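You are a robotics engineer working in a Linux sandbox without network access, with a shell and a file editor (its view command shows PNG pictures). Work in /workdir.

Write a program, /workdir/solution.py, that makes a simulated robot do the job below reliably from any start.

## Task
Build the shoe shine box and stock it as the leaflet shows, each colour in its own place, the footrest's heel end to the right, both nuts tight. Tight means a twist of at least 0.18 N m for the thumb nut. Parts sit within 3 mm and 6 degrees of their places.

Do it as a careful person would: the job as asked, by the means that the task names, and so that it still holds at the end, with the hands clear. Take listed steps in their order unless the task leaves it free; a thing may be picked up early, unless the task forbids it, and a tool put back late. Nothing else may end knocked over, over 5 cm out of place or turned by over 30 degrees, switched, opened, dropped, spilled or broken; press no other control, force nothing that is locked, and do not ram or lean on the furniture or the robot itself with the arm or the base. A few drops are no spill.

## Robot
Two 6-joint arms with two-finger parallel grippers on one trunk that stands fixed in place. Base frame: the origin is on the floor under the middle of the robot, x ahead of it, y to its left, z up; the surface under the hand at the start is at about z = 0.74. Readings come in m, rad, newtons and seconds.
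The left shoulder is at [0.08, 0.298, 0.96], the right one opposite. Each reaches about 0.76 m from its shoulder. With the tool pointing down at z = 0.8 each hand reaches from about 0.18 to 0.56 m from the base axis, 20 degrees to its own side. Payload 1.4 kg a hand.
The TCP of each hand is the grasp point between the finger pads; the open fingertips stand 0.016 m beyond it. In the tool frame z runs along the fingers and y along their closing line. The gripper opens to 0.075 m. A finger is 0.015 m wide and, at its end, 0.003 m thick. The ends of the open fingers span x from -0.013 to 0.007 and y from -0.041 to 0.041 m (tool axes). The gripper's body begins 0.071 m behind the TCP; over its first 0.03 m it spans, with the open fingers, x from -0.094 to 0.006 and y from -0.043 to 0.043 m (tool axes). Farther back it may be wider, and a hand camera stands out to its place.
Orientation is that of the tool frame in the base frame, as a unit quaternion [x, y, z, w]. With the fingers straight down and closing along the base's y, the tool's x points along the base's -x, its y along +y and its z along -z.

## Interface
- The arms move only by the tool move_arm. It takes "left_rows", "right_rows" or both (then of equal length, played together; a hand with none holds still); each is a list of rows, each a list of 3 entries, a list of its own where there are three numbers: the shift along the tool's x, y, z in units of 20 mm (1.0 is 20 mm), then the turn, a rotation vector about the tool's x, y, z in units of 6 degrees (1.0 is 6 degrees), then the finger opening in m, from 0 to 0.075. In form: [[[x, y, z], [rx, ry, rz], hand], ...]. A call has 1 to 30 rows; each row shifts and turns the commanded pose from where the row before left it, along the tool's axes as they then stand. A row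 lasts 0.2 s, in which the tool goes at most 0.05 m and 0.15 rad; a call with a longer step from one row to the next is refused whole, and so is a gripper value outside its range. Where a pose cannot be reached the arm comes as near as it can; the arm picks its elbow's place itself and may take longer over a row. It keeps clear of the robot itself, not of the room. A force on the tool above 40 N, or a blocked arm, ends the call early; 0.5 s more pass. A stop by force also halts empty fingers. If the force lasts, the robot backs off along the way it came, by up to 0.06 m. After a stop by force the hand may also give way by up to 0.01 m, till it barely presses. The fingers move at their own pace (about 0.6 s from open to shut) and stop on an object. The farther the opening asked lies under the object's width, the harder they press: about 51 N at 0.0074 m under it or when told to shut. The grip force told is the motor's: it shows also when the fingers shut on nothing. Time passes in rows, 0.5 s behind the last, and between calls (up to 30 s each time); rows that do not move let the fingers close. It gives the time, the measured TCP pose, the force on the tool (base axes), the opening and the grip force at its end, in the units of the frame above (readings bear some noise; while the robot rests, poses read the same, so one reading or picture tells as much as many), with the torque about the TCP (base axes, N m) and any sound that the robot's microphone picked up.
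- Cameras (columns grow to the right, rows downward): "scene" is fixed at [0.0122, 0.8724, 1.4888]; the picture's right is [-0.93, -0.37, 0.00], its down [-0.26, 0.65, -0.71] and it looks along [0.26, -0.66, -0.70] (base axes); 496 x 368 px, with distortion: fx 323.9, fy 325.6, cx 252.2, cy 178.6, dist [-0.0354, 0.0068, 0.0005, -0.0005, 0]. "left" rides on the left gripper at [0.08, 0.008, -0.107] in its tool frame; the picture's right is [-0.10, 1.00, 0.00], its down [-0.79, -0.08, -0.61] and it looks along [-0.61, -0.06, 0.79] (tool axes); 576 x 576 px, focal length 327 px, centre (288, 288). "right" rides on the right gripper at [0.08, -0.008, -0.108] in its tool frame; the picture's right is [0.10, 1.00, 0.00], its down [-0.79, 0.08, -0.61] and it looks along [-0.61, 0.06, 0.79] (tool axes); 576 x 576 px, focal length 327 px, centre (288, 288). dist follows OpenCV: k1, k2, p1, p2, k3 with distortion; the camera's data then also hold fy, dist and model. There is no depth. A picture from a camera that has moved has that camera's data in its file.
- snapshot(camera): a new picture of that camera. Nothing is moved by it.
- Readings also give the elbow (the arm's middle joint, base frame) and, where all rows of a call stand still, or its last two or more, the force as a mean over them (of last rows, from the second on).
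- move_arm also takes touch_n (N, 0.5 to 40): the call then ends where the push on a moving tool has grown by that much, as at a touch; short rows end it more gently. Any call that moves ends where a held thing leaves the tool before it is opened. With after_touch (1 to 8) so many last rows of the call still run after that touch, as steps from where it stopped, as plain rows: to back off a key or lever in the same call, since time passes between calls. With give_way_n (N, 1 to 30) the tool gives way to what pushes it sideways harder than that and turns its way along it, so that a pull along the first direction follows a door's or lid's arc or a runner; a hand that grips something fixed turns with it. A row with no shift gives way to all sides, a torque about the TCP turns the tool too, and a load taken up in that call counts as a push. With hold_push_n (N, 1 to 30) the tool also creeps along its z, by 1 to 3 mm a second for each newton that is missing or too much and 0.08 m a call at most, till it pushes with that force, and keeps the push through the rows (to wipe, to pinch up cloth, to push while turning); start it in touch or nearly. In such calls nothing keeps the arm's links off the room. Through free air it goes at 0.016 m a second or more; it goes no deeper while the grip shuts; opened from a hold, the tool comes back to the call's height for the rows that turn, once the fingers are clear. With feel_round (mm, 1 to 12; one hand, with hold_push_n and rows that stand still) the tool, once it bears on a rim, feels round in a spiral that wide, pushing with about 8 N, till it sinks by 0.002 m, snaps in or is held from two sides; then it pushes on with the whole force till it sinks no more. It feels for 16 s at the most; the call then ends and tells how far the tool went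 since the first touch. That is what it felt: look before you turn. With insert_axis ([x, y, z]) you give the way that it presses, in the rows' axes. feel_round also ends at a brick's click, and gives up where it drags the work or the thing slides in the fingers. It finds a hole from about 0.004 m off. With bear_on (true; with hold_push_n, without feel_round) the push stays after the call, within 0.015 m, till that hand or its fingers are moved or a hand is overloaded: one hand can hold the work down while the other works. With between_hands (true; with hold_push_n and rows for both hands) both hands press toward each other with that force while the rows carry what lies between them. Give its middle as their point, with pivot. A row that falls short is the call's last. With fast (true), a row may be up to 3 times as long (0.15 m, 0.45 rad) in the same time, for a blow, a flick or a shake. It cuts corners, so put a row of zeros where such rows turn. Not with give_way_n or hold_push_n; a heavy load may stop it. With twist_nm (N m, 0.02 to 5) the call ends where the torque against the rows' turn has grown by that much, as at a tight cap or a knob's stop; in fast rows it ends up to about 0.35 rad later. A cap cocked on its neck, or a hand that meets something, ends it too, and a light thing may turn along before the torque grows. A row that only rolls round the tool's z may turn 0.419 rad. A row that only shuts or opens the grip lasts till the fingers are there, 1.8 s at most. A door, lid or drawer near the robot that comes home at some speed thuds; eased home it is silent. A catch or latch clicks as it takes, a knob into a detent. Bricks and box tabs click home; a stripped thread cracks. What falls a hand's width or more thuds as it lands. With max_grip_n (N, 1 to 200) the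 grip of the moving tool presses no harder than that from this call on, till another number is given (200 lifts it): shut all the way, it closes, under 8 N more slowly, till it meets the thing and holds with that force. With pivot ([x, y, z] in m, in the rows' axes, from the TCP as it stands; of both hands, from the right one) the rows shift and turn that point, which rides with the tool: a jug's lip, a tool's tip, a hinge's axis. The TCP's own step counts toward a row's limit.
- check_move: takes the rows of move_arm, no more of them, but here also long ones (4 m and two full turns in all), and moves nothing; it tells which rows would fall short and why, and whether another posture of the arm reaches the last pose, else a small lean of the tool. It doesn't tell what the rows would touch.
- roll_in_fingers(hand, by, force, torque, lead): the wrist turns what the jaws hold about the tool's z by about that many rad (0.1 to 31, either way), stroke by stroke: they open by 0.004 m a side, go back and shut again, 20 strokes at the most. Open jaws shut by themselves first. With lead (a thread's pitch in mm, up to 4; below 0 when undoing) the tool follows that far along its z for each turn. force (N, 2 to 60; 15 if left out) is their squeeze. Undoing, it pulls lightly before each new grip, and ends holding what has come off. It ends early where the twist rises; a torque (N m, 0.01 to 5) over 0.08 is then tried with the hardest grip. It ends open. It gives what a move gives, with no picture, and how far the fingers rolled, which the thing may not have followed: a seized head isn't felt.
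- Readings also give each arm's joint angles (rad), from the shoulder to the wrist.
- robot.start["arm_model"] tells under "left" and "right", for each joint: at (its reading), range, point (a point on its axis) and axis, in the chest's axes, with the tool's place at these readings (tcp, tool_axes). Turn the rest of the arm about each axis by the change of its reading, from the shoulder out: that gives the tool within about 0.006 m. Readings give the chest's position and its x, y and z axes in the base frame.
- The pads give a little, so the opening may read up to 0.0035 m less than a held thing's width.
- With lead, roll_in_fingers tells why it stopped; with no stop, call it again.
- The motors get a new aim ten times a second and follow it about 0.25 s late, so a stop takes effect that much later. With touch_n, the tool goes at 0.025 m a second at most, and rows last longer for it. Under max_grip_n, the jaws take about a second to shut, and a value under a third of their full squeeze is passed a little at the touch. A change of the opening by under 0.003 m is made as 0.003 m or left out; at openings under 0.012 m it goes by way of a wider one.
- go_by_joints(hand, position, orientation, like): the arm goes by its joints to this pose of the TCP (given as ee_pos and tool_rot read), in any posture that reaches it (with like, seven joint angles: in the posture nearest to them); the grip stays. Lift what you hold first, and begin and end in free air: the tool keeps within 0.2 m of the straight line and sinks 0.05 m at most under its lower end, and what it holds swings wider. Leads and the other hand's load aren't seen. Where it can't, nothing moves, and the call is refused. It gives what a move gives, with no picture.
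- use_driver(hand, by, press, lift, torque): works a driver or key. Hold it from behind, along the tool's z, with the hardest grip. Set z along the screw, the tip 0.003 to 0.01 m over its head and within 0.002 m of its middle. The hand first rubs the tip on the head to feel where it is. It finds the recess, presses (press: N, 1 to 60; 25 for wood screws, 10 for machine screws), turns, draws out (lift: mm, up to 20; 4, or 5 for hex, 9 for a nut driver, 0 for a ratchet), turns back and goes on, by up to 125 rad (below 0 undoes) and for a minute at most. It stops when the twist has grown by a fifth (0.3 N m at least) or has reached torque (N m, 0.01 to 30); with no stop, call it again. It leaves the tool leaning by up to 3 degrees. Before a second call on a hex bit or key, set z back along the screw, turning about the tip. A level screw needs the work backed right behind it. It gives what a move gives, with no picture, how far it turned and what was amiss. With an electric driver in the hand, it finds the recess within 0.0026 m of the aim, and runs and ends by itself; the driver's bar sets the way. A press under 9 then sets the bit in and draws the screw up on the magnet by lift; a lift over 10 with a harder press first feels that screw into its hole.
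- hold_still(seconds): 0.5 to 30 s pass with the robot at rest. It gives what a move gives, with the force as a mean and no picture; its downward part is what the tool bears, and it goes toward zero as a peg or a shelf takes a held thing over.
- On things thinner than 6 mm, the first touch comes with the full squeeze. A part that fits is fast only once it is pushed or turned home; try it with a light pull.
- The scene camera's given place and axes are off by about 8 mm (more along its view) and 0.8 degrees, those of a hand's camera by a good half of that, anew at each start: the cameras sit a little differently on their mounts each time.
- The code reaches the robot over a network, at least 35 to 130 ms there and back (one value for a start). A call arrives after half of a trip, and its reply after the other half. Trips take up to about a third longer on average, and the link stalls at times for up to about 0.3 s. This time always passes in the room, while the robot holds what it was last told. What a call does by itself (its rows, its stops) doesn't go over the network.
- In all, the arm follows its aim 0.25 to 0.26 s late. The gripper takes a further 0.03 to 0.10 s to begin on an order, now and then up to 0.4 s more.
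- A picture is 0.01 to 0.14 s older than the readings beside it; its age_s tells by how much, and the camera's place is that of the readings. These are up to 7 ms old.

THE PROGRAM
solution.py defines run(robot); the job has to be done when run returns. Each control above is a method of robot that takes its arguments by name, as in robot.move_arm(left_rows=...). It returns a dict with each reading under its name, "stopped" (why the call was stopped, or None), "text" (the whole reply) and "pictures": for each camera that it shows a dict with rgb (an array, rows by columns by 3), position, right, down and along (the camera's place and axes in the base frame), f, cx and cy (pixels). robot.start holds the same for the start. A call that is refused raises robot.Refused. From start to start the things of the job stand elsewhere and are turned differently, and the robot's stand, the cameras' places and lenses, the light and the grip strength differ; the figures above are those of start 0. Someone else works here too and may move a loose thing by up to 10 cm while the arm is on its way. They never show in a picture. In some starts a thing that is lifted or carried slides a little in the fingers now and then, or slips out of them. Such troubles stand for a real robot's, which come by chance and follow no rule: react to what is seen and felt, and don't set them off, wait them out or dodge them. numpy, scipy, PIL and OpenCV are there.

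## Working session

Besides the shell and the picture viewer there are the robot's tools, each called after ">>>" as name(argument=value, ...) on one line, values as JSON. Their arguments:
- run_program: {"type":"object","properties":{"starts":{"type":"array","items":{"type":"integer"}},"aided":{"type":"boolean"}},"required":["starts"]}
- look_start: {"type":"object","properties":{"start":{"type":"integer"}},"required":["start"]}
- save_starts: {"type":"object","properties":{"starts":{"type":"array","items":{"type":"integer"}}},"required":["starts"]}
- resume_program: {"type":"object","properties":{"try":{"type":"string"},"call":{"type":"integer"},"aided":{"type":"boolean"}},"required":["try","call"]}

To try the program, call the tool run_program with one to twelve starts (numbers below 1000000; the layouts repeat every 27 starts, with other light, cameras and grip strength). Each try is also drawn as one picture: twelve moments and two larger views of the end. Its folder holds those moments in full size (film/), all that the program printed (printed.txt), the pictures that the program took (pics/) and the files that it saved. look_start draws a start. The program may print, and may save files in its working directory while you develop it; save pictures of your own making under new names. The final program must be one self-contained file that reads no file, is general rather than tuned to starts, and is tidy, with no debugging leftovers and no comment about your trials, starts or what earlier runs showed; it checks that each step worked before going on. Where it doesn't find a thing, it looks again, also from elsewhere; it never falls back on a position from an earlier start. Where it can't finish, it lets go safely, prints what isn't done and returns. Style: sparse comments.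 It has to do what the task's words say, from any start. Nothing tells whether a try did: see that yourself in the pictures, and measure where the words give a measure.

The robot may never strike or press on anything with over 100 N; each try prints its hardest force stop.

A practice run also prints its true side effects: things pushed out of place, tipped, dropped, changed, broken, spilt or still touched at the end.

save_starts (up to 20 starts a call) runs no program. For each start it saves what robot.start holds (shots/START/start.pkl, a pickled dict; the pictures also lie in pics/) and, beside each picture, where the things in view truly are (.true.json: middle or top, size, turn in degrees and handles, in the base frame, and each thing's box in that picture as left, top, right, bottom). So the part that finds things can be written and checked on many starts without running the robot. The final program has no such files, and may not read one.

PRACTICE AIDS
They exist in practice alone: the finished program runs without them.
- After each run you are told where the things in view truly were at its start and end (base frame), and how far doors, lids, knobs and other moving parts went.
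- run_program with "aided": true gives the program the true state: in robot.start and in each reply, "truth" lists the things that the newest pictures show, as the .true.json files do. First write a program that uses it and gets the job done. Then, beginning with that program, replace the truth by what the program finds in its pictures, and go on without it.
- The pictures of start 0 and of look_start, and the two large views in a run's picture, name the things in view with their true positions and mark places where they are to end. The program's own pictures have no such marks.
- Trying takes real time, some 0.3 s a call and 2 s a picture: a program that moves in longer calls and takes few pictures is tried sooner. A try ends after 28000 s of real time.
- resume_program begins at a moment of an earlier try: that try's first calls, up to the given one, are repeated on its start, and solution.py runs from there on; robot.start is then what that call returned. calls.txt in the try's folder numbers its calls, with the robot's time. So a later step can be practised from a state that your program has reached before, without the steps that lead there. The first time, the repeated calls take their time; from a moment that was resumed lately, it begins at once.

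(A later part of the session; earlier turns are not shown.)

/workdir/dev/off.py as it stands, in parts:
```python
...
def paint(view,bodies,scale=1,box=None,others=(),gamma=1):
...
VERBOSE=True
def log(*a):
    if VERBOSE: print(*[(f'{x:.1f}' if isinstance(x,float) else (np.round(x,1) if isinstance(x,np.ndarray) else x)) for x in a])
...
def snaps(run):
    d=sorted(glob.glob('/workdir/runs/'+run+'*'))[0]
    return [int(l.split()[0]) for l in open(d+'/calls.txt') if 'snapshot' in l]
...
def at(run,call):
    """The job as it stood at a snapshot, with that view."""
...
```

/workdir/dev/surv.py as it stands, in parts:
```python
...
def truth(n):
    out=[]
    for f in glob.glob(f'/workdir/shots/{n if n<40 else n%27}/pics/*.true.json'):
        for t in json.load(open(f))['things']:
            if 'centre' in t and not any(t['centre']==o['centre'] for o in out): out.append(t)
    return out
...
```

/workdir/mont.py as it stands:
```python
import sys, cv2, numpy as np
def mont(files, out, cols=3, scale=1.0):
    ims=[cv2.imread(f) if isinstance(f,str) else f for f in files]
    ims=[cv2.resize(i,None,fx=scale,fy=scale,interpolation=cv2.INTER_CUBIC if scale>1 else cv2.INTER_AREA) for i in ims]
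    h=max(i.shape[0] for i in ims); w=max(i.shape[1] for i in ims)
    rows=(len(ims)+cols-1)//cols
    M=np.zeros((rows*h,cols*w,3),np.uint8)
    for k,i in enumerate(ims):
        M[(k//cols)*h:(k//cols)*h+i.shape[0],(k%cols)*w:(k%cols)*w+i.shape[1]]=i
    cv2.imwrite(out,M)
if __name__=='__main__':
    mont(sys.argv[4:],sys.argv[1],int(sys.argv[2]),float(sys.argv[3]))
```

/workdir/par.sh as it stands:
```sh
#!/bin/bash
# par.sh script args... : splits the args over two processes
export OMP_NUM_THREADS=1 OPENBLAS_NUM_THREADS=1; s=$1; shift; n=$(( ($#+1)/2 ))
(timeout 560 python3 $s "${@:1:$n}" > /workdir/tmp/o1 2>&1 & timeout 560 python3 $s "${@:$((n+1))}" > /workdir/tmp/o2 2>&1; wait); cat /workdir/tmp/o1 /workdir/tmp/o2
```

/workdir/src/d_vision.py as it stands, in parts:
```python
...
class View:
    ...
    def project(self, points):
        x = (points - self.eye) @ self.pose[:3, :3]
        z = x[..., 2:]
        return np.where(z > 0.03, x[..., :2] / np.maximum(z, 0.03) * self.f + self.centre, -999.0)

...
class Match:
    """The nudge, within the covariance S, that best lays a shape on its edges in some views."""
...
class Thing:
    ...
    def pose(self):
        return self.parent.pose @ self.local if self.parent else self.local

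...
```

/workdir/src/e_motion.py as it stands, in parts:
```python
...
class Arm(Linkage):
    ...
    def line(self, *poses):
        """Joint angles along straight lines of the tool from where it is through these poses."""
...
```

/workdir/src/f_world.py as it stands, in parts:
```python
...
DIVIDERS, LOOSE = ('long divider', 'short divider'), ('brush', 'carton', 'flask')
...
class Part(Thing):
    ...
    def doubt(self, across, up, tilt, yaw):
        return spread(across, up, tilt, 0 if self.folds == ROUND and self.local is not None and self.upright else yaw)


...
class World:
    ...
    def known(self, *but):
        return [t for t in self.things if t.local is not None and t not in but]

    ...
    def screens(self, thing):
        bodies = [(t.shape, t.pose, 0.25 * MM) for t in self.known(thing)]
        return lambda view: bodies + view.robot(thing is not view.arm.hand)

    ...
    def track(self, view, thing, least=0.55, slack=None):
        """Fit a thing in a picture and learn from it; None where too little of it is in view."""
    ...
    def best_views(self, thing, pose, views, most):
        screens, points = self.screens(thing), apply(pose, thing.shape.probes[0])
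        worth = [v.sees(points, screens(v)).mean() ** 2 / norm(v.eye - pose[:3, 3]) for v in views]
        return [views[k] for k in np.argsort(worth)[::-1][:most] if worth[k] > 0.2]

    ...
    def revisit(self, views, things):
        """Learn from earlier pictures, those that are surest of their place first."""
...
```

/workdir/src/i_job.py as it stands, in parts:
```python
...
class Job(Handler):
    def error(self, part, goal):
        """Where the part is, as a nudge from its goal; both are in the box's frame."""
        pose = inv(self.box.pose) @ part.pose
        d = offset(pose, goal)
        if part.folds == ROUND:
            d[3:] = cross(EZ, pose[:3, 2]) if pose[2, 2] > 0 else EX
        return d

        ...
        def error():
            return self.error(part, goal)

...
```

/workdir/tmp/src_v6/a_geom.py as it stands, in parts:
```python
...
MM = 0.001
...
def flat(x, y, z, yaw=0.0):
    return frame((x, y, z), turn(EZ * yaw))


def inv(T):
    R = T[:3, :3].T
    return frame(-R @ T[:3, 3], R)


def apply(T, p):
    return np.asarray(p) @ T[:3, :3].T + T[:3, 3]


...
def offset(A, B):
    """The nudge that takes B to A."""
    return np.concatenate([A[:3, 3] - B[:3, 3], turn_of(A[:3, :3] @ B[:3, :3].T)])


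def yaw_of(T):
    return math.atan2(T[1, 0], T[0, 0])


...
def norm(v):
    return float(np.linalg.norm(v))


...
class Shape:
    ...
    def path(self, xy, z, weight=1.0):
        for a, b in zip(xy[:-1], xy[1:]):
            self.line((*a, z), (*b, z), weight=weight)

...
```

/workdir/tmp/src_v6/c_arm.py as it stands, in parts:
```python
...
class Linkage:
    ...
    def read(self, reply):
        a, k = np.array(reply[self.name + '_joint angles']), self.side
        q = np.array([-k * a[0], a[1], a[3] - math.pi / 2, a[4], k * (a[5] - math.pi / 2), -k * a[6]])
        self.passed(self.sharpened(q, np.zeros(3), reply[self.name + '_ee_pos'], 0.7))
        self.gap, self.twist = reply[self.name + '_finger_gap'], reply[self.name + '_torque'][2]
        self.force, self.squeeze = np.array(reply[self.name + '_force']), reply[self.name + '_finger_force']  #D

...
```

View /workdir/runs/030_start101/film.png

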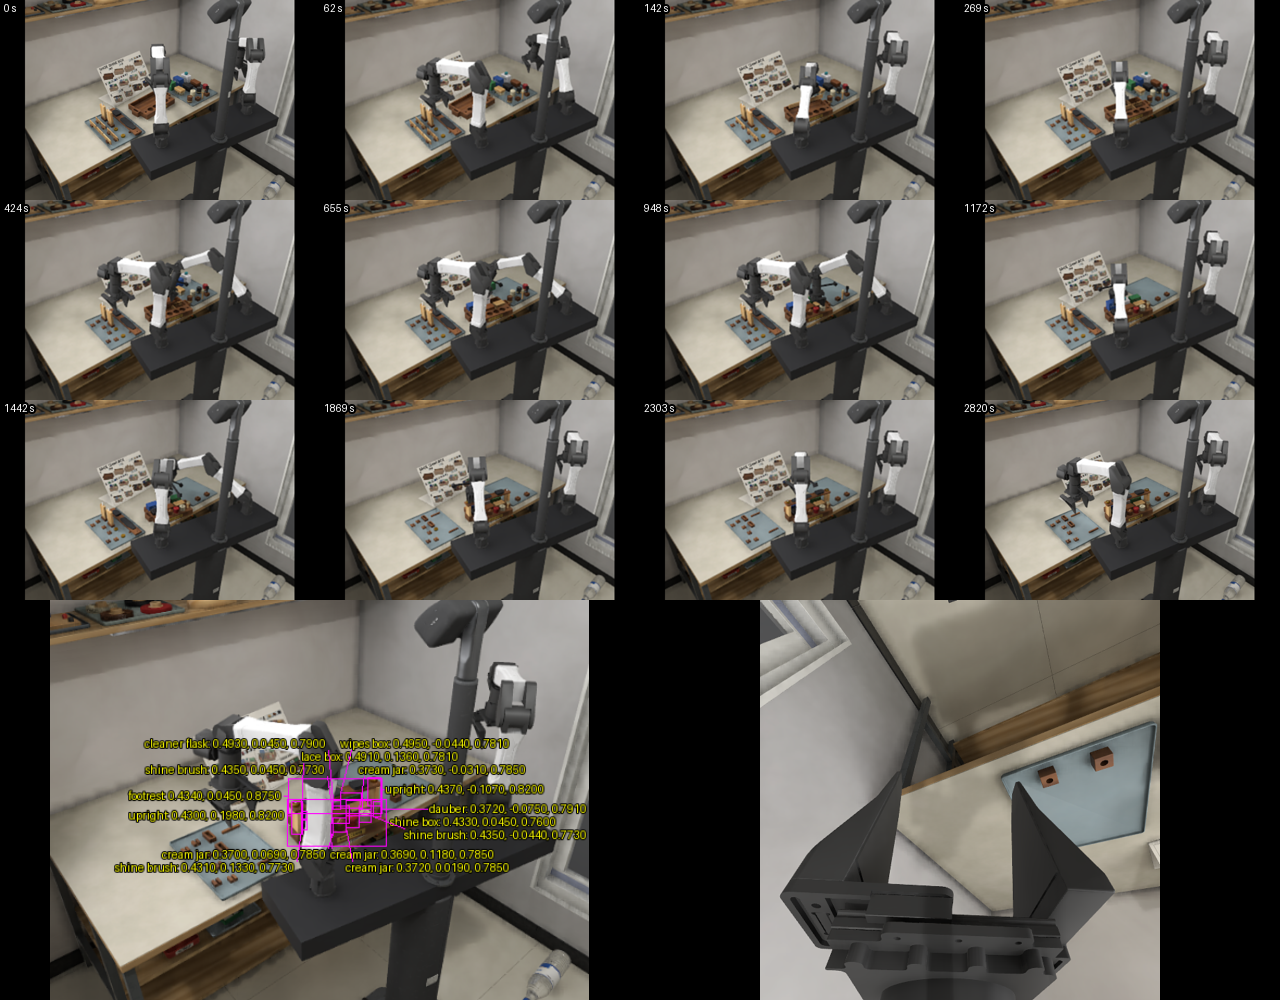

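```bash
cd /workdir; export OMP_NUM_THREADS=1 OPENBLAS_NUM_THREADS=1; cat dev/stats.py | head -40; cat runs/030_start101/printed.txt | cut -c1-200; sed -n '/^def make_brush/,/^def make_carton/p' src/b_parts.py; cat > tmp/t1.py <<'E'
exec(open('/workdir/dev/off.py').read())
ims=[]
cs=[c for c in snaps('030_start101') if 636<c<=645]
for c in cs:
    job,v=at('030_start101',c)
    job.track(v,job.box)
    bs=[p for p in job.parts if p.kind=='brush']
    u=v.project(np.array([apply(bs[0].pose,(0,0,.03)),apply(bs[2].pose,(0,0,.03))]))
    b=[p for p in bs if p.name=='black brush'][0]
    cu=v.project(apply(job.box.pose,(-.05,0,.05))[None])[0]; x,y=(576-cu).astype(int)
    x=int(np.clip(x,125,576-125));y=int(np.clip(y,80,576-80))
    ims.append(paint(v,[(p.shape,p.pose) for p in bs],3,(x-125,y-80,x+125,y+80),[(t.shape,t.pose,.25*MM) for t in job.known(*bs)],gamma=.7))
mont(ims,'tmp/a.png',2,1)
E
python3 tmp/t1.py
```

```text
import sys,glob,re,collections
A=collections.defaultdict(list)
for d in sorted(sum((glob.glob(f'/workdir/runs/{r}*') for r in sys.argv[1:]),[])):
    name=None;n=0
    for l in open(d+'/log.txt'):
        if m:=re.match(r'\[\d+\] PLAN ([a-z ]+) -?[\d.]+ (left|right)',l):
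            if n: A[name].append(f'{n}x')
            name=m[1] if 'divider' in m[1] else m[1].split()[-1]; n=0
        if '] seen ' in l: n+=1
        if '] RESULT' in l: A[name].append(str(n)); n=0
for k,v in A.items(): print(k,' '.join(v))
Stopped: fitting the footrest failed again and again.
Not done: black brush, natural brush.
1299 calls 5400s
def make_brush():
    s = Shape('own')
    s.block(-39, 39, -24, 24, 26, 48, 3.5)
    s.paint = None
    s.block(-35, 35, -20, 20, 0, 27, weight=0.15)
    return s.done()


def make_carton():
track left box q 0.89 n 431 s 1 [ 0.2 -0.3 -0.2 -0.3 -0.1 -0. ]
track left box q 0.88 n 316 s 4 [ 0.9  1.   0.   0.9 -1.   1.2]
track right box q 0.91 n 392 s 1 [-0.3  0.5  0.2  0.6  0.2  0.7]
track right box q 0.85 n 381 s 13 [ 1.7  0.3  1.7  3.5 -2.8 -3.1]
```

View /workdir/tmp/a.png

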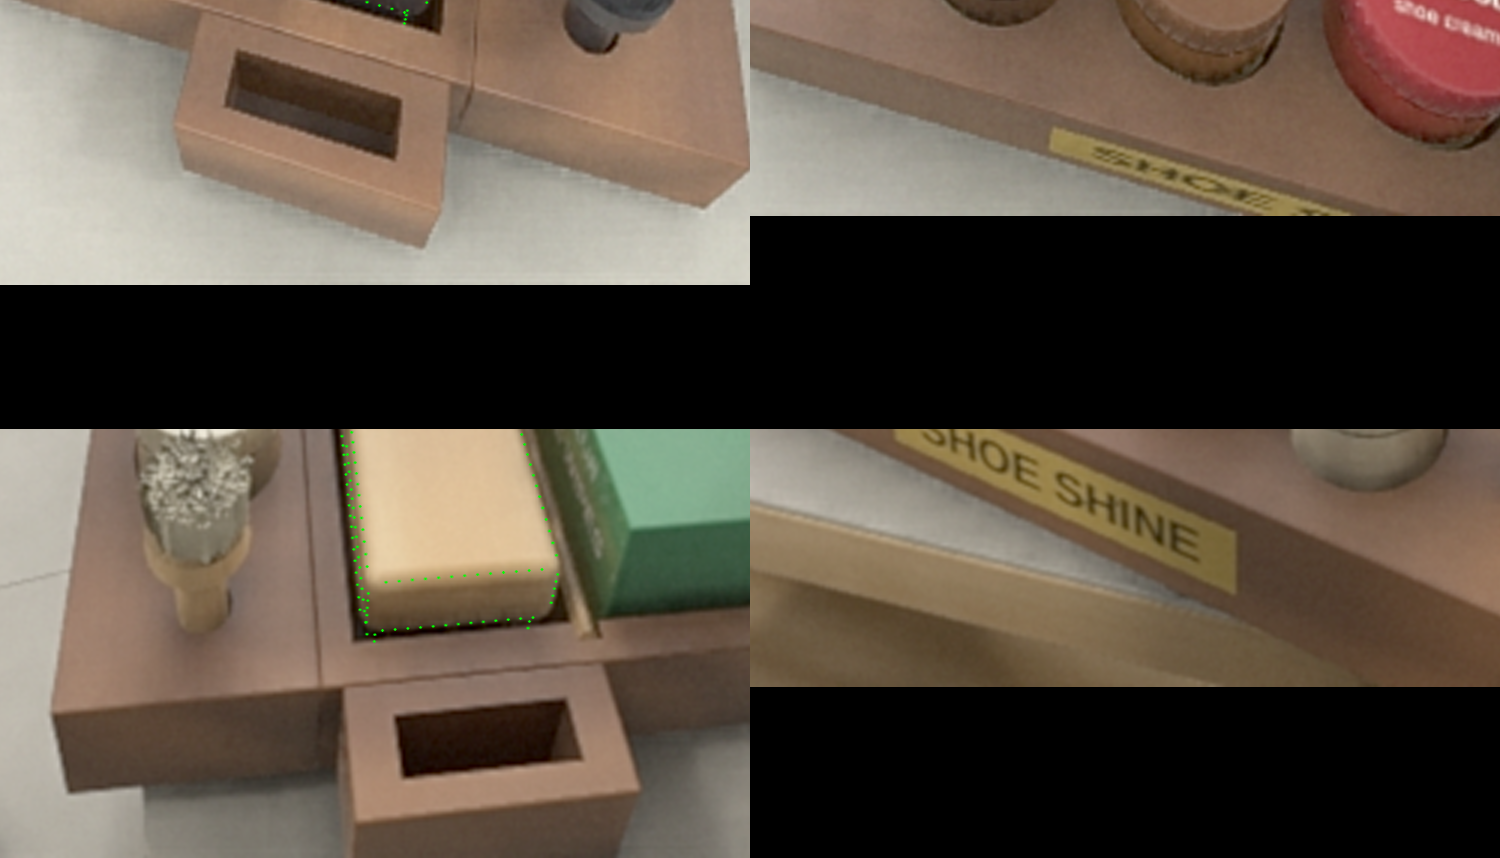

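```bash
cd /workdir; export OMP_NUM_THREADS=1 OPENBLAS_NUM_THREADS=1; cat >> dev/off.py <<'E'
def zoom(job,v,things,point,w=125,h=80,scale=3,gamma=.7):
    H,W=v.rgb.shape[:2]; cu=v.project(np.array([point]))[0]
    x=int(np.clip(W-cu[0],w,W-w));y=int(np.clip(H-cu[1],h,H-h))
    return paint(v,[(p.shape,p.pose) for p in things],scale,(x-w,y-h,x+w,y+h),[(t.shape,t.pose,.25*MM) for t in job.known(*things)],gamma=gamma)
E
cat > tmp/t1.py <<'E'
exec(open('/workdir/dev/off.py').read())
ims=[];VERBOSE=False
for run,lo,hi in (('030_start101',636,645),('030_start86',513,523)):
  for c in [c for c in snaps(run) if lo<c<=hi][:2]:
    job,v=at(run,c)
    job.track(v,job.box)
    ims.append(zoom(job,v,[p for p in job.parts if p.kind=='brush'],apply(job.box.pose,(-.06,0,.05))))
mont(ims,'tmp/a.png',2,1)
E
python3 tmp/t1.py
```

```text
(no output)
```

View /workdir/tmp/a.png

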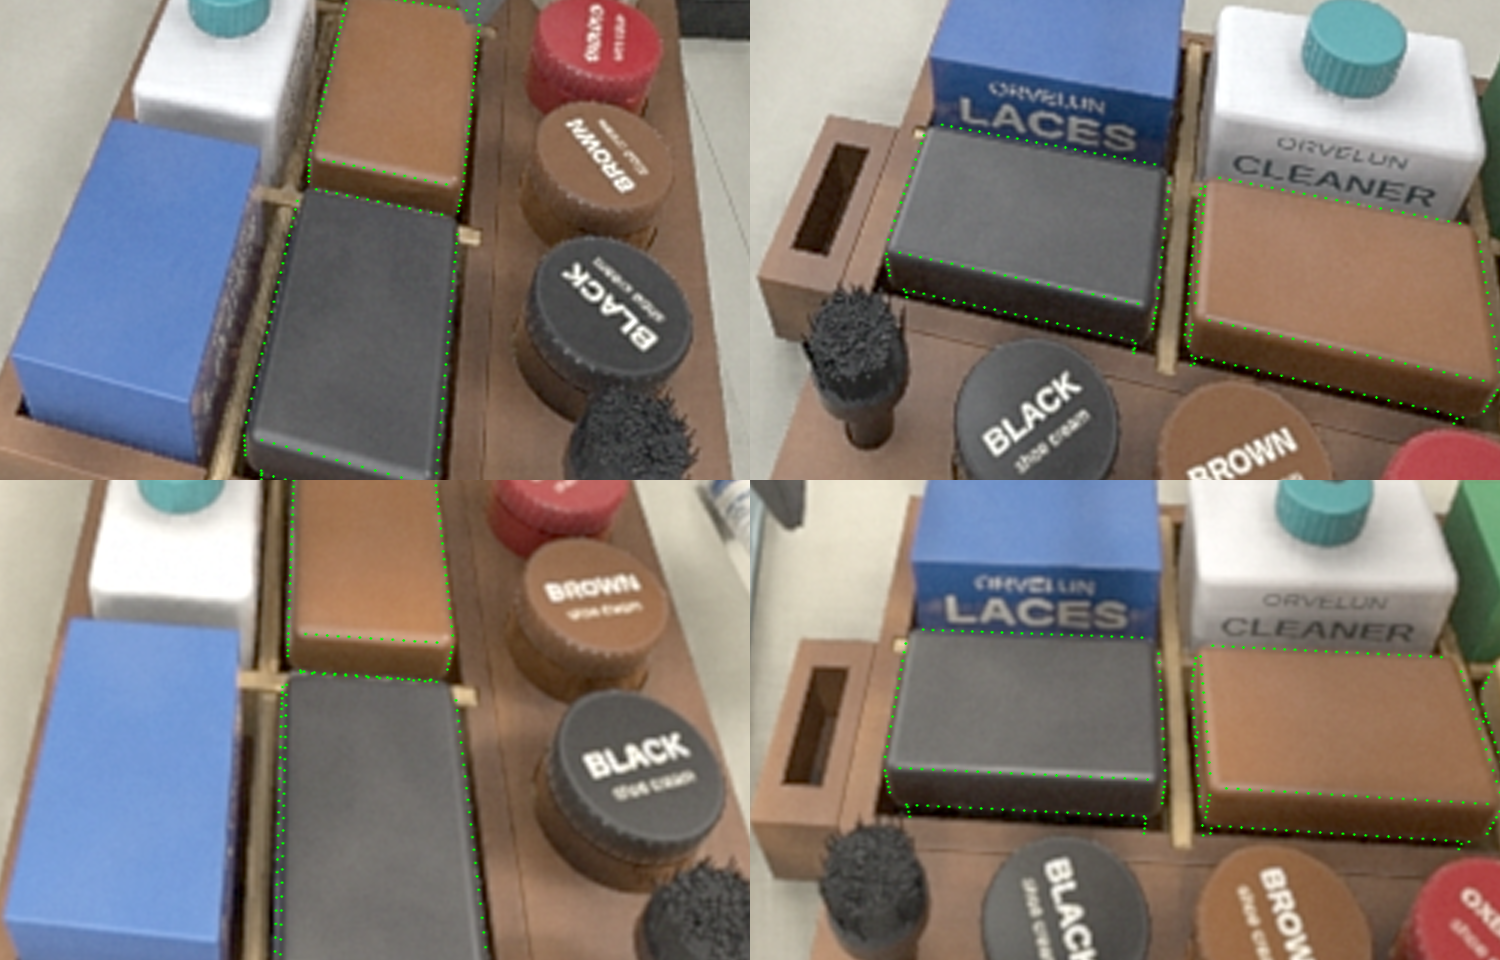

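```bash
cd /workdir; export OMP_NUM_THREADS=1 OPENBLAS_NUM_THREADS=1; cat > dev/truth.py <<'E'
import numpy as np,sys
SEATS={'box':[(0,0)],'ld':[(0,30)],'sd':[(44.5,30),(-44.5,30)],'up':[(153.2,0),(-153.2,0)],'fr':[(0,0)],'jar':[(x,-63.1) for x in(-75.1,-25,25,75.1)],'db':[(-119.15,-63.1),(119.15,-63.1)],
 'br':[(x,-.25) for x in(-89.05,0,89.05)],'ct':[(x,60.25) for x in(-89.05,0,89.05)]}
def errors(line):
    w=line.split(); yaw=np.radians(float(w[0])); items=[];k=None
    for t in w[1:]:
        if t in SEATS: k=t
        else: items.append((k,np.array(eval(t),float)))
    c=items[0][1]
    for _ in range(3):
        R=np.array([[np.cos(yaw),-np.sin(yaw)],[np.sin(yaw),np.cos(yaw)]]); out=[]
        for k,p in items:
            l=(p-c)@R; s=np.array(min(SEATS[k],key=lambda s:np.linalg.norm(l-s))); out.append((k,s,l-s))
        A=np.vstack([[[1,0,-s[1]],[0,1,s[0]]] for k,s,e in out if k not in('br','ct')]); b=np.concatenate([e for k,s,e in out if k not in('br','ct')])
        W=np.repeat([{'box':3,'ld':2,'sd':2,'up':2}.get(k,1) for k,s,e in out if k not in('br','ct')],2)
        d=np.linalg.lstsq(A*W[:,None],b*W,rcond=None)[0]; c=c+R@d[:2]; yaw+=d[2]
    return out
T={81:'-97 box 361,193 sd 386,146 396,234 up 343,41 379,345 fr 361,193 jar 307,275 302,225 296,176 290,126 db 313,319 285,83 br 371,281 361,193 350,105 ct 431,275',
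92:'-98 box 351,154 ld 381,150 sd 374,106 387,194 up 329,3 373,305 fr 350,153 jar 300,237 292,189 286,138 278,89 db 305,281 271,45 br 363,242 350,154 337,65',
105:'-92 box 387,85 ld 417,84 sd 416,39 419,128 up 381,-67 393,238 fr 386,85 jar 328,164 325,113 324,64 322,14 db 330,207 320,-31 br 390,174 388,86 383,-3',
95:'-91 box 428,-16 ld 458,-17 sd 458,-61 459,27 up 425,-169 431,137 fr 427,-16 jar 367,61 365,10 366,-40 365,-90 db 368,104 364,-134 br 428,73 428,-16 427,-105',
86:'-89 box 373,-1 up 375,-154 372,152 fr 373,0 jar 310,74 311,24 311,-26 311,-77 db 309,117 311,-121 br 374,88 373,-1 374,-90 ct 434,88 433,-1 434,-91',
88:'-90 box 383,-8 ld 413,-8 sd 413,-53 413,36 up 383,-161 382,145 fr 383,-9 jar 320,67 320,17 320,-33 320,-84 db 320,110 320,-127 br 381,80 382,-8 382,-97',
98:'-87 box 389,13 ld 419,14 sd 421,-30 417,58 up 397,-140 382,166 fr 389,12 jar 324,84 325,36 328,-14 330,-64 db 322,130 332,-109 br 386,101 389,13 394,-77',
102:'-90 box 376,3 ld 406,3 sd 406,-42 406,47 up 376,156 fr 376,2 jar 314,78 313,29 313,-22 314,-72 db 314,122 313,-117 br 375,90 376,3 375,-86 ct 436,90',
101:'-89 box 433,45 up 437,-107 430,198 fr 434,45 jar 369,118 370,69 372,19 373,-31 db 369,163 372,-75 br 431,133 435,45 435,-44 ct 491,136 493,45 495,-44',
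90:'-89 box 405,25 up 407,-128 403,178 fr 406,25 jar 343,50 343,-1 343,-51 db 344,-95 br 405,26 406,-64 ct 467,-63',
93:'-91 box 377,-77 ld 407,-77 sd 407,-33 406,-122 up 374,-230 379,76 fr 376,-76 jar 315,0 315,-50 314,-100 313,-150 db 316,44 312,-194 br 377,14 376,-77 374,-166',
104:'-89 box 373,-88 ld 403,-87 sd 404,-131 402,-43 up 376,-240 370,65 fr 372,-89 jar 309,-13 310,-63 311,-114 311,-164 db 307,30 313,-208 br 370,2 372,-87 375,-176'}
if __name__=='__main__':
  for l in sys.argv[1:] or T.values():
    o=errors(l); print(' '.join(f'{k}{s[0]:.0f}({e[0]:.1f},{e[1]:.1f})' for k,s,e in o if k in('br','ct')),'| worst',max((round(float(np.linalg.norm(e)),1),k) for k,s,e in o))
E
python3 dev/truth.py
cat > tmp/t2.py <<'E'
exec(open('/workdir/dev/off.py').read())
import re
sys.path.insert(0,'dev'); import truth
VERBOSE=False
for s in sys.argv[1:]:
    run=f'030_start{s}'; L=open(f'runs/{run}/log.txt').read()
    calls=sorted({int(m) for m in re.findall(r'\[(\d+)\] INSPECT',L)}); tight=int(re.findall(r'\[(\d+)\] TIGHT',L)[0])
    tr={(round(sx[0]),round(sx[1]/60)):e for k,sx,e in truth.errors(truth.T[int(s)]) if k in('br','ct')}
    for c in ([c for c in calls if c<tight][-1],[c for c in calls if c>tight][0]):
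        views=[]
        for k in [k for k in snaps(run) if k<=c][-4:]:
            job,v=at(run,k); views.append(v)
        for v in views: v.arm=job.left if v.arm.name=='left' else job.right
        job.revisit(views,[job.box])
        for p in job.parts:
            if p.kind in LOOSE and p.seat is not None:
                vs=job.best_views(p,p.pose,views,4); row=[]
                e0=min((job.error(p,p.seat@t) for t in p.twins),key=norm)
                mid=apply(inv(job.box.pose)@p.pose,(0,0,.04)); lev=job.box.pose@flat(mid[0],mid[1],p.seat[2,3],yaw_of(inv(job.box.pose)@p.pose))
                for S in (p.doubt(.4,.3,.1,.4),p.doubt(2,.3,.1,2)):
                    m=Match(vs,p.shape,lev,S,job.screens(p)); e=offset(inv(job.box.pose)@m.pose,p.seat)
                    row.append(f'q{m.quality:.2f} n{m.count:3.0f} ({e[0]*1e3:4.1f},{e[1]*1e3:4.1f})')
                t=tr.get((round(p.seat[0,3]*1e3),round(p.seat[1,3]/.06))); el=(mid-p.seat[:3,3])*1e3
                if t is not None: print(s,c,f'{p.name:13s} true ({t[0]:4.1f},{t[1]:4.1f}) was ({e0[0]*1e3:4.1f},{e0[1]*1e3:4.1f}) lev ({el[0]:4.1f},{el[1]:4.1f})',*row,flush=True)
E
timeout 570 ./par.sh tmp/t2.py 81 92 105 95 86 88 98 102 101 90 93 104 > tmp/o.txt; cat tmp/o.txt | cut -c1-140
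```

```text
br-89(0.7,-0.2) br0(0.2,0.1) br89(-0.2,-0.5) ct-89(-0.4,-0.5) | worst (0.9, 'db')
br-89(0.3,-0.5) br0(0.2,-0.7) br89(1.1,-0.8) | worst (1.5, 'fr')
br-89(0.2,-0.6) br0(-0.8,1.0) br89(-0.7,-0.4) | worst (1.5, 'jar')
br-89(-0.1,-1.7) br0(-0.1,0.0) br89(-0.2,0.7) | worst (1.7, 'br')
br-89(0.1,1.8) br0(0.1,-0.1) br89(0.0,0.1) ct-89(0.7,1.3) ct0(0.6,-0.6) ct89(1.6,-0.4) | worst (1.8, 'br')
br-89(0.9,-1.5) br0(-0.2,-0.7) br89(-0.2,-0.9) | worst (1.7, 'br')
br-89(0.9,1.1) br0(-0.1,-0.0) br89(1.0,0.8) | worst (1.6, 'jar')
br-89(1.9,-0.9) br0(-0.2,0.2) br89(-0.2,-0.8) ct-89(1.8,-0.4) | worst (2.1, 'br')
br-89(1.2,-0.3) br0(0.3,1.8) br89(0.2,-0.1) ct-89(-0.4,-0.7) ct0(1.5,-0.7) ct89(1.5,-0.7) | worst (1.8, 'br')
br0(-1.0,0.1) br89(-0.0,-0.1) ct89(-0.2,0.4) | worst (1.5, 'jar')
br-89(-1.7,-1.1) br0(0.3,-0.5) br89(0.2,-1.0) | worst (2.0, 'br')
br-89(-0.7,-1.0) br0(-0.7,-0.8) br89(-0.7,0.5) | worst (1.7, 'fr')
81 946 black brush   true ( 0.7,-0.2) was ( 0.0,-1.4) lev ( 0.4,-2.0) q0.47 n289 ( 0.5,-2.1) q0.58 n297 (-1.0, 0.4)
81 946 brown brush   true ( 0.2, 0.1) was ( 0.1, 0.3) lev (-0.3, 0.5) q0.73 n339 (-0.3, 0.7) q0.73 n339 (-0.3, 0.8)
81 946 natural brush true (-0.2,-0.5) was (-0.1, 0.1) lev ( 0.1,-0.5) q0.71 n258 (-0.4,-0.4) q0.73 n258 (-0.3,-0.4)
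81 946 blue carton   true (-0.4,-0.5) was (-0.5,-0.3) lev (-0.7,-0.3) q0.86 n478 (-0.7,-0.2) q0.86 n478 (-0.7,-0.2)
81 1194 black brush   true ( 0.7,-0.2) was ( 1.4, 0.7) lev ( 1.9, 0.7) q0.64 n103 ( 1.8, 0.9) q0.66 n 99 ( 1.7, 0.9)
81 1194 brown brush   true ( 0.2, 0.1) was (-1.2, 0.6) lev (-2.0, 1.2) q0.77 n126 (-1.7, 0.9) q0.80 n130 (-0.2, 0.6)
81 1194 natural brush true (-0.2,-0.5) was (-0.5, 0.3) lev (-0.4,-0.5) q0.78 n117 (-0.5,-0.1) q0.78 n117 (-0.6,-0.1)
81 1194 blue carton   true (-0.4,-0.5) was (-0.5,-0.2) lev (-0.7,-0.2) q0.81 n201 (-0.7,-0.1) q0.81 n201 (-0.6,-0.2)
92 626 black brush   true ( 0.3,-0.5) was (-0.1, 1.6) lev ( 0.4, 1.9) q0.49 n339 ( 0.4, 1.4) q0.65 n338 ( 1.0, 0.3)
92 626 brown brush   true ( 0.2,-0.7) was ( 0.0, 0.4) lev (-0.6, 0.5) q0.74 n346 (-0.2, 0.1) q0.71 n345 (-0.3,-0.0)
92 626 natural brush true ( 1.1,-0.8) was ( 0.9,-0.2) lev ( 1.9,-0.2) q0.68 n344 ( 1.4,-0.5) q0.68 n346 ( 1.2,-0.5)
92 873 black brush   true ( 0.3,-0.5) was ( 0.4,-0.0) lev ( 1.2, 0.4) q0.71 n140 ( 1.4, 0.6) q0.71 n140 ( 1.4, 0.6)
92 873 brown brush   true ( 0.2,-0.7) was (-1.4, 0.3) lev (-2.1, 0.4) q0.65 n138 (-1.9, 0.2) q0.81 n144 ( 0.1,-0.1)
92 873 natural brush true ( 1.1,-0.8) was ( 0.7,-0.2) lev ( 2.2,-0.8) q0.68 n138 ( 1.2,-0.5) q0.69 n138 ( 1.0,-0.4)
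105 501 black brush   true ( 0.2,-0.6) was ( 0.7,-0.1) lev ( 1.4,-0.7) q0.72 n325 ( 0.3,-0.7) q0.75 n325 ( 0.1,-0.7)
105 501 brown brush   true (-0.8, 1.0) was ( 0.3, 0.2) lev (-0.7, 0.4) q0.76 n349 (-0.5, 0.8) q0.76 n348 (-0.5, 0.8)
105 501 natural brush true (-0.7,-0.4) was (-0.9,-0.3) lev (-1.1,-0.3) q0.76 n310 (-0.8,-0.3) q0.76 n312 (-0.8,-0.3)
105 756 black brush   true ( 0.2,-0.6) was ( 0.2,-1.0) lev ( 0.1,-0.8) q0.71 n160 ( 0.2,-0.8) q0.70 n160 ( 0.2,-0.8)
105 756 brown brush   true (-0.8, 1.0) was (-0.5,-0.1) lev (-2.2, 1.1) q0.76 n171 (-1.1, 0.7) q0.80 n178 (-0.7, 0.7)
105 756 natural brush true (-0.7,-0.4) was (-0.6, 0.1) lev (-1.0,-0.4) q0.80 n158 (-1.1,-0.2) q0.79 n158 (-1.1,-0.2)
95 447 black brush   true (-0.1,-1.7) was (-1.0,-1.1) lev (-1.0,-1.0) q0.61 n311 (-0.9,-1.0) q0.65 n313 (-0.7,-2.6)
95 447 brown brush   true (-0.1, 0.0) was (-0.6, 0.6) lev (-0.7, 0.8) q0.82 n347 (-0.6, 0.8) q0.82 n347 (-0.6, 0.8)
95 447 natural brush true (-0.2, 0.7) was (-0.7, 1.0) lev (-0.6, 0.9) q0.74 n320 (-0.7, 0.9) q0.74 n320 (-0.6, 0.9)
95 698 black brush   true (-0.1,-1.7) was (-1.2,-1.6) lev (-1.3,-0.9) q0.60 n134 (-0.8,-0.9) q0.81 n122 (-0.7,-3.2)
95 698 brown brush   true (-0.1, 0.0) was (-1.5, 0.3) lev (-2.1, 0.9) q0.83 n109 (-2.7, 0.8) q0.82 n112 (-2.8, 0.8)
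95 698 natural brush true (-0.2, 0.7) was (-0.6, 1.0) lev (-0.6, 0.8) q0.77 n115 (-0.7, 1.1) q0.77 n115 (-0.8, 1.1)
86 523 flask         true ( 0.6,-0.6) was ( 0.8,-0.5) lev ( 0.9,-0.5) q0.79 n481 ( 0.8,-0.5) q0.79 n481 ( 0.8,-0.5)
86 523 black brush   true ( 0.1, 1.8) was ( 0.6, 1.6) lev ( 0.4, 1.7) q0.67 n319 ( 0.4, 1.5) q0.60 n313 ( 0.9, 1.6)
86 523 brown brush   true ( 0.1,-0.1) was ( 0.5,-0.4) lev ( 0.5, 0.3) q0.73 n361 ( 0.5, 0.2) q0.73 n361 ( 0.5, 0.2)
86 523 natural brush true ( 0.0, 0.1) was (-0.3, 0.9) lev (-0.2, 0.2) q0.77 n351 (-0.5, 0.2) q0.77 n353 (-0.5, 0.2)
86 523 blue carton   true ( 0.7, 1.3) was ( 0.2, 2.0) lev ( 0.2, 1.8) q0.79 n492 ( 0.8, 1.4) q0.79 n497 ( 0.9, 1.4)
86 523 green carton  true ( 1.6,-0.4) was ( 1.7,-0.9) lev ( 1.5,-1.0) q0.84 n427 ( 1.4,-1.2) q0.84 n427 ( 1.4,-1.2)
86 807 flask         true ( 0.6,-0.6) was ( 0.9,-0.4) lev ( 0.9,-0.5) q0.84 n335 ( 0.6,-0.6) q0.84 n335 ( 0.5,-0.6)
86 807 black brush   true ( 0.1, 1.8) was ( 1.3, 1.4) lev (-0.0, 1.9) q0.62 n 64 (-0.1, 1.7) q0.67 n 64 ( 2.1, 1.3)
86 807 brown brush   true ( 0.1,-0.1) was ( 0.7,-0.7) lev ( 0.4, 0.4) q0.74 n138 ( 0.5, 0.3) q0.74 n136 ( 0.6, 0.3)
86 807 natural brush true ( 0.0, 0.1) was (-0.2, 0.9) lev (-0.4, 0.1) q0.78 n133 (-0.3, 0.4) q0.79 n133 (-0.1, 0.5)
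86 807 blue carton   true ( 0.7, 1.3) was ( 0.9, 1.5) lev ( 0.8, 1.5) q0.74 n270 ( 0.6, 1.4) q0.74 n270 ( 0.6, 1.4)
86 807 green carton  true ( 1.6,-0.4) was ( 1.7,-1.0) lev ( 1.5,-1.2) q0.82 n191 ( 1.1,-1.1) q0.81 n191 ( 1.0,-1.1)
88 415 black brush   true ( 0.9,-1.5) was (-0.2,-1.2) lev ( 0.3,-1.2) q0.69 n216 ( 0.3,-1.8) q0.67 n214 ( 0.1,-2.4)
88 415 brown brush   true (-0.2,-0.7) was (-0.4,-0.1) lev (-0.4, 0.1) q0.77 n359 (-0.3,-0.1) q0.78 n359 (-0.4,-0.1)
88 415 natural brush true (-0.2,-0.9) was ( 0.1,-0.5) lev ( 0.5,-0.4) q0.84 n345 ( 0.2,-0.8) q0.84 n345 ( 0.2,-0.8)
88 656 black brush   true ( 0.9,-1.5) was (-0.1,-2.2) lev ( 0.5,-1.7) q0.70 n 96 ( 0.4,-2.6) q0.75 n 95 ( 2.5,-2.9)
88 656 brown brush   true (-0.2,-0.7) was (-0.3,-0.4) lev (-0.3,-0.0) q0.81 n191 (-0.3,-0.1) q0.81 n191 (-0.3,-0.1)
88 656 natural brush true (-0.2,-0.9) was ( 0.1,-0.6) lev ( 0.4,-0.9) q0.79 n141 ( 0.3,-0.6) q0.80 n141 ( 0.3,-0.5)
98 627 black brush   true ( 0.9, 1.1) was ( 1.0,-0.5) lev ( 0.7,-0.8) q0.58 n306 ( 1.0,-1.1) q0.56 n310 ( 1.1,-0.6)
98 627 brown brush   true (-0.1,-0.0) was (-0.5,-1.1) lev (-2.2,-0.9) q0.53 n318 (-1.9,-0.6) q0.58 n335 (-0.3,-0.5)
98 627 natural brush true ( 1.0, 0.8) was ( 1.1, 1.1) lev ( 0.9, 0.9) q0.75 n319 ( 0.9, 1.0) q0.75 n319 ( 0.9, 1.0)
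98 904 black brush   true ( 0.9, 1.1) was ( 1.4,-0.7) lev ( 0.7,-1.5) q0.50 n120 ( 1.0,-1.9) q0.66 n126 ( 0.8, 0.7)
98 904 brown brush   true (-0.1,-0.0) was (-0.5,-0.5) lev (-2.2,-1.6) q0.53 n140 (-2.4,-0.5) q0.63 n141 (-2.4, 0.1)
98 904 natural brush true ( 1.0, 0.8) was ( 1.1, 1.0) lev ( 0.9, 0.8) q0.79 n140 ( 0.9, 1.3) q0.80 n139 ( 0.9, 1.4)
102 430 black brush   true ( 1.9,-0.9) was ( 1.3,-1.1) lev ( 1.9,-1.1) q0.66 n301 ( 1.4,-1.1) q0.67 n301 ( 1.4,-1.1)
102 430 brown brush   true (-0.2, 0.2) was (-0.6,-0.2) lev (-1.0, 0.1) q0.70 n346 (-0.7, 0.2) q0.70 n346 (-0.7, 0.2)
102 430 natural brush true (-0.2,-0.8) was (-0.4,-0.5) lev (-0.5,-0.6) q0.86 n239 (-0.5,-0.7) q0.86 n239 (-0.6,-0.7)
102 430 blue carton   true ( 1.8,-0.4) was ( 0.9,-0.1) lev ( 0.9,-0.2) q0.86 n394 ( 0.9,-0.3) q0.86 n394 ( 0.9,-0.3)
102 685 black brush   true ( 1.9,-0.9) was ( 1.3,-1.6) lev ( 1.0,-1.1) q0.71 n136 ( 1.1,-1.0) q0.76 n136 ( 1.5,-3.4)
102 685 brown brush   true (-0.2, 0.2) was (-0.7, 0.0) lev (-0.7, 0.4) q0.84 n181 (-0.7, 0.1) q0.84 n181 (-0.7, 0.1)
102 685 natural brush true (-0.2,-0.8) was (-0.6,-0.4) lev (-0.6,-0.7) q0.77 n 93 (-0.3,-0.6) q0.76 n 93 (-0.3,-0.6)
102 685 blue carton   true ( 1.8,-0.4) was ( 1.3, 1.0) lev ( 1.0, 0.2) q0.89 n 61 ( 0.9,-0.2) q0.89 n 61 ( 0.8,-0.3)
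101 794 flask         true ( 1.5,-0.7) was ( 0.6,-0.8) lev ( 0.4,-0.9) q0.77 n393 ( 0.6,-1.1) q0.77 n394 ( 0.6,-1.1)
101 794 black brush   true ( 1.2,-0.3) was ( 0.4, 0.4) lev ( 0.3, 0.5) q0.63 n310 ( 0.4,-0.2) q0.76 n304 ( 0.5,-2.5)
101 794 brown brush   true ( 0.3, 1.8) was (-0.0, 1.4) lev (-0.2, 1.5) q0.66 n314 (-0.5, 1.5) q0.60 n311 (-1.4, 1.7)
101 794 natural brush true ( 0.2,-0.1) was (-0.3,-0.4) lev (-0.4,-0.6) q0.76 n266 (-0.3,-0.7) q0.77 n266 (-0.3,-0.7)
101 794 blue carton   true (-0.4,-0.7) was (-0.3,-0.1) lev (-0.7,-0.2) q0.84 n487 (-0.8,-0.2) q0.84 n466 (-0.9,-0.2)
101 794 green carton  true ( 1.5,-0.7) was ( 1.0,-0.4) lev ( 0.9,-0.2) q0.83 n492 ( 0.8,-0.1) q0.83 n492 ( 0.8,-0.1)
101 1106 flask         true ( 1.5,-0.7) was ( 0.7,-1.1) lev ( 0.6,-1.1) q0.81 n165 ( 0.5,-1.2) q0.81 n165 ( 0.5,-1.2)
101 1106 black brush   true ( 1.2,-0.3) was ( 0.7,-1.1) lev ( 0.4,-0.4) q0.63 n147 ( 0.4,-0.5) q0.71 n141 ( 0.3,-2.6)
101 1106 brown brush   true ( 0.3, 1.8) was (-0.5, 0.9) lev ( 0.4, 1.4) q0.78 n144 (-0.1, 1.4) q0.77 n132 ( 2.5, 1.6)
101 1106 natural brush true ( 0.2,-0.1) was (-0.2,-0.3) lev (-0.4,-0.6) q0.82 n137 ( 0.1,-0.3) q0.82 n137 ( 0.2,-0.2)
101 1106 blue carton   true (-0.4,-0.7) was (-1.0,-0.3) lev (-1.0,-0.3) q0.71 n159 (-0.9,-0.2) q0.81 n157 (-0.8,-1.2)
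101 1106 green carton  true ( 1.5,-0.7) was ( 1.1,-0.2) lev ( 0.9,-0.1) q0.85 n164 ( 0.7, 0.2) q0.84 n164 ( 0.7, 0.3)
90 558 brown brush   true (-1.0, 0.1) was (-1.5, 0.2) lev (-1.8, 0.3) q0.71 n347 (-1.5, 0.3) q0.71 n347 (-1.5, 0.3)
90 558 natural brush true (-0.0,-0.1) was (-0.4,-0.5) lev (-0.6,-0.3) q0.75 n344 (-0.6,-0.5) q0.75 n344 (-0.6,-0.5)
90 558 green carton  true (-0.2, 0.4) was (-1.0, 0.3) lev (-1.0, 0.1) q0.88 n334 (-0.6, 0.3) q0.88 n334 (-0.6, 0.3)
90 811 brown brush   true (-1.0, 0.1) was (-1.0,-0.1) lev (-1.6, 0.1) q0.77 n191 (-1.3, 0.4) q0.76 n191 (-1.4, 0.4)
90 811 natural brush true (-0.0,-0.1) was (-0.2,-0.1) lev (-0.5,-0.5) q0.76 n174 (-0.6,-0.1) q0.76 n173 (-0.6,-0.1)
90 811 green carton  true (-0.2, 0.4) was (-0.3, 0.8) lev (-0.4, 0.5) q0.82 n 73 (-0.6, 0.5) q0.83 n 73 (-0.7, 0.5)
93 446 black brush   true (-1.7,-1.1) was (-1.1,-0.2) lev (-2.7,-0.2) q0.71 n252 (-2.4,-0.9) q0.71 n252 (-2.3,-1.0)
93 446 brown brush   true ( 0.3,-0.5) was ( 0.4, 0.0) lev ( 0.2, 0.3) q0.73 n345 ( 0.2,-0.3) q0.73 n345 ( 0.2,-0.4)
93 446 natural brush true ( 0.2,-1.0) was ( 0.0,-0.5) lev ( 0.7,-0.4) q0.84 n328 ( 0.2,-0.7) q0.84 n328 ( 0.1,-0.7)
93 723 black brush   true (-1.7,-1.1) was (-2.0,-1.0) lev (-2.5,-1.0) q0.62 n104 (-2.3,-2.1) q0.63 n105 ( 0.9,-2.5)
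93 723 brown brush   true ( 0.3,-0.5) was (-0.1,-0.4) lev (-0.2,-0.3) q0.80 n190 ( 0.3,-0.5) q0.79 n190 ( 0.3,-0.6)
93 723 natural brush true ( 0.2,-1.0) was ( 0.3,-0.6) lev ( 0.1,-0.8) q0.71 n191 ( 0.3,-0.9) q0.71 n191 ( 0.2,-0.9)
104 464 black brush   true (-0.7,-1.0) was (-0.9,-0.7) lev (-0.3,-0.5) q0.69 n330 (-0.2,-1.0) q0.67 n329 ( 0.3,-1.1)
104 464 brown brush   true (-0.7,-0.8) was ( 0.6,-0.6) lev (-0.5,-0.3) q0.72 n352 ( 0.0,-0.5) q0.72 n352 ( 0.1,-0.5)
104 464 natural brush true (-0.7, 0.5) was (-0.0, 0.0) lev (-0.2, 0.0) q0.79 n293 (-0.0,-0.0) q0.80 n293 (-0.0,-0.0)
104 736 black brush   true (-0.7,-1.0) was (-0.6,-1.0) lev ( 0.8,-0.6) q0.69 n160 ( 0.7,-1.0) q0.71 n166 ( 0.1,-1.0)
104 736 brown brush   true (-0.7,-0.8) was ( 0.4,-0.6) lev ( 0.4,-0.4) q0.72 n183 (-0.1,-0.5) q0.72 n183 (-0.1,-0.5)
104 736 natural brush true (-0.7, 0.5) was ( 0.1, 0.3) lev ( 0.0,-0.1) q0.77 n169 (-0.3, 0.0) q0.77 n167 (-0.4, 0.0)
```

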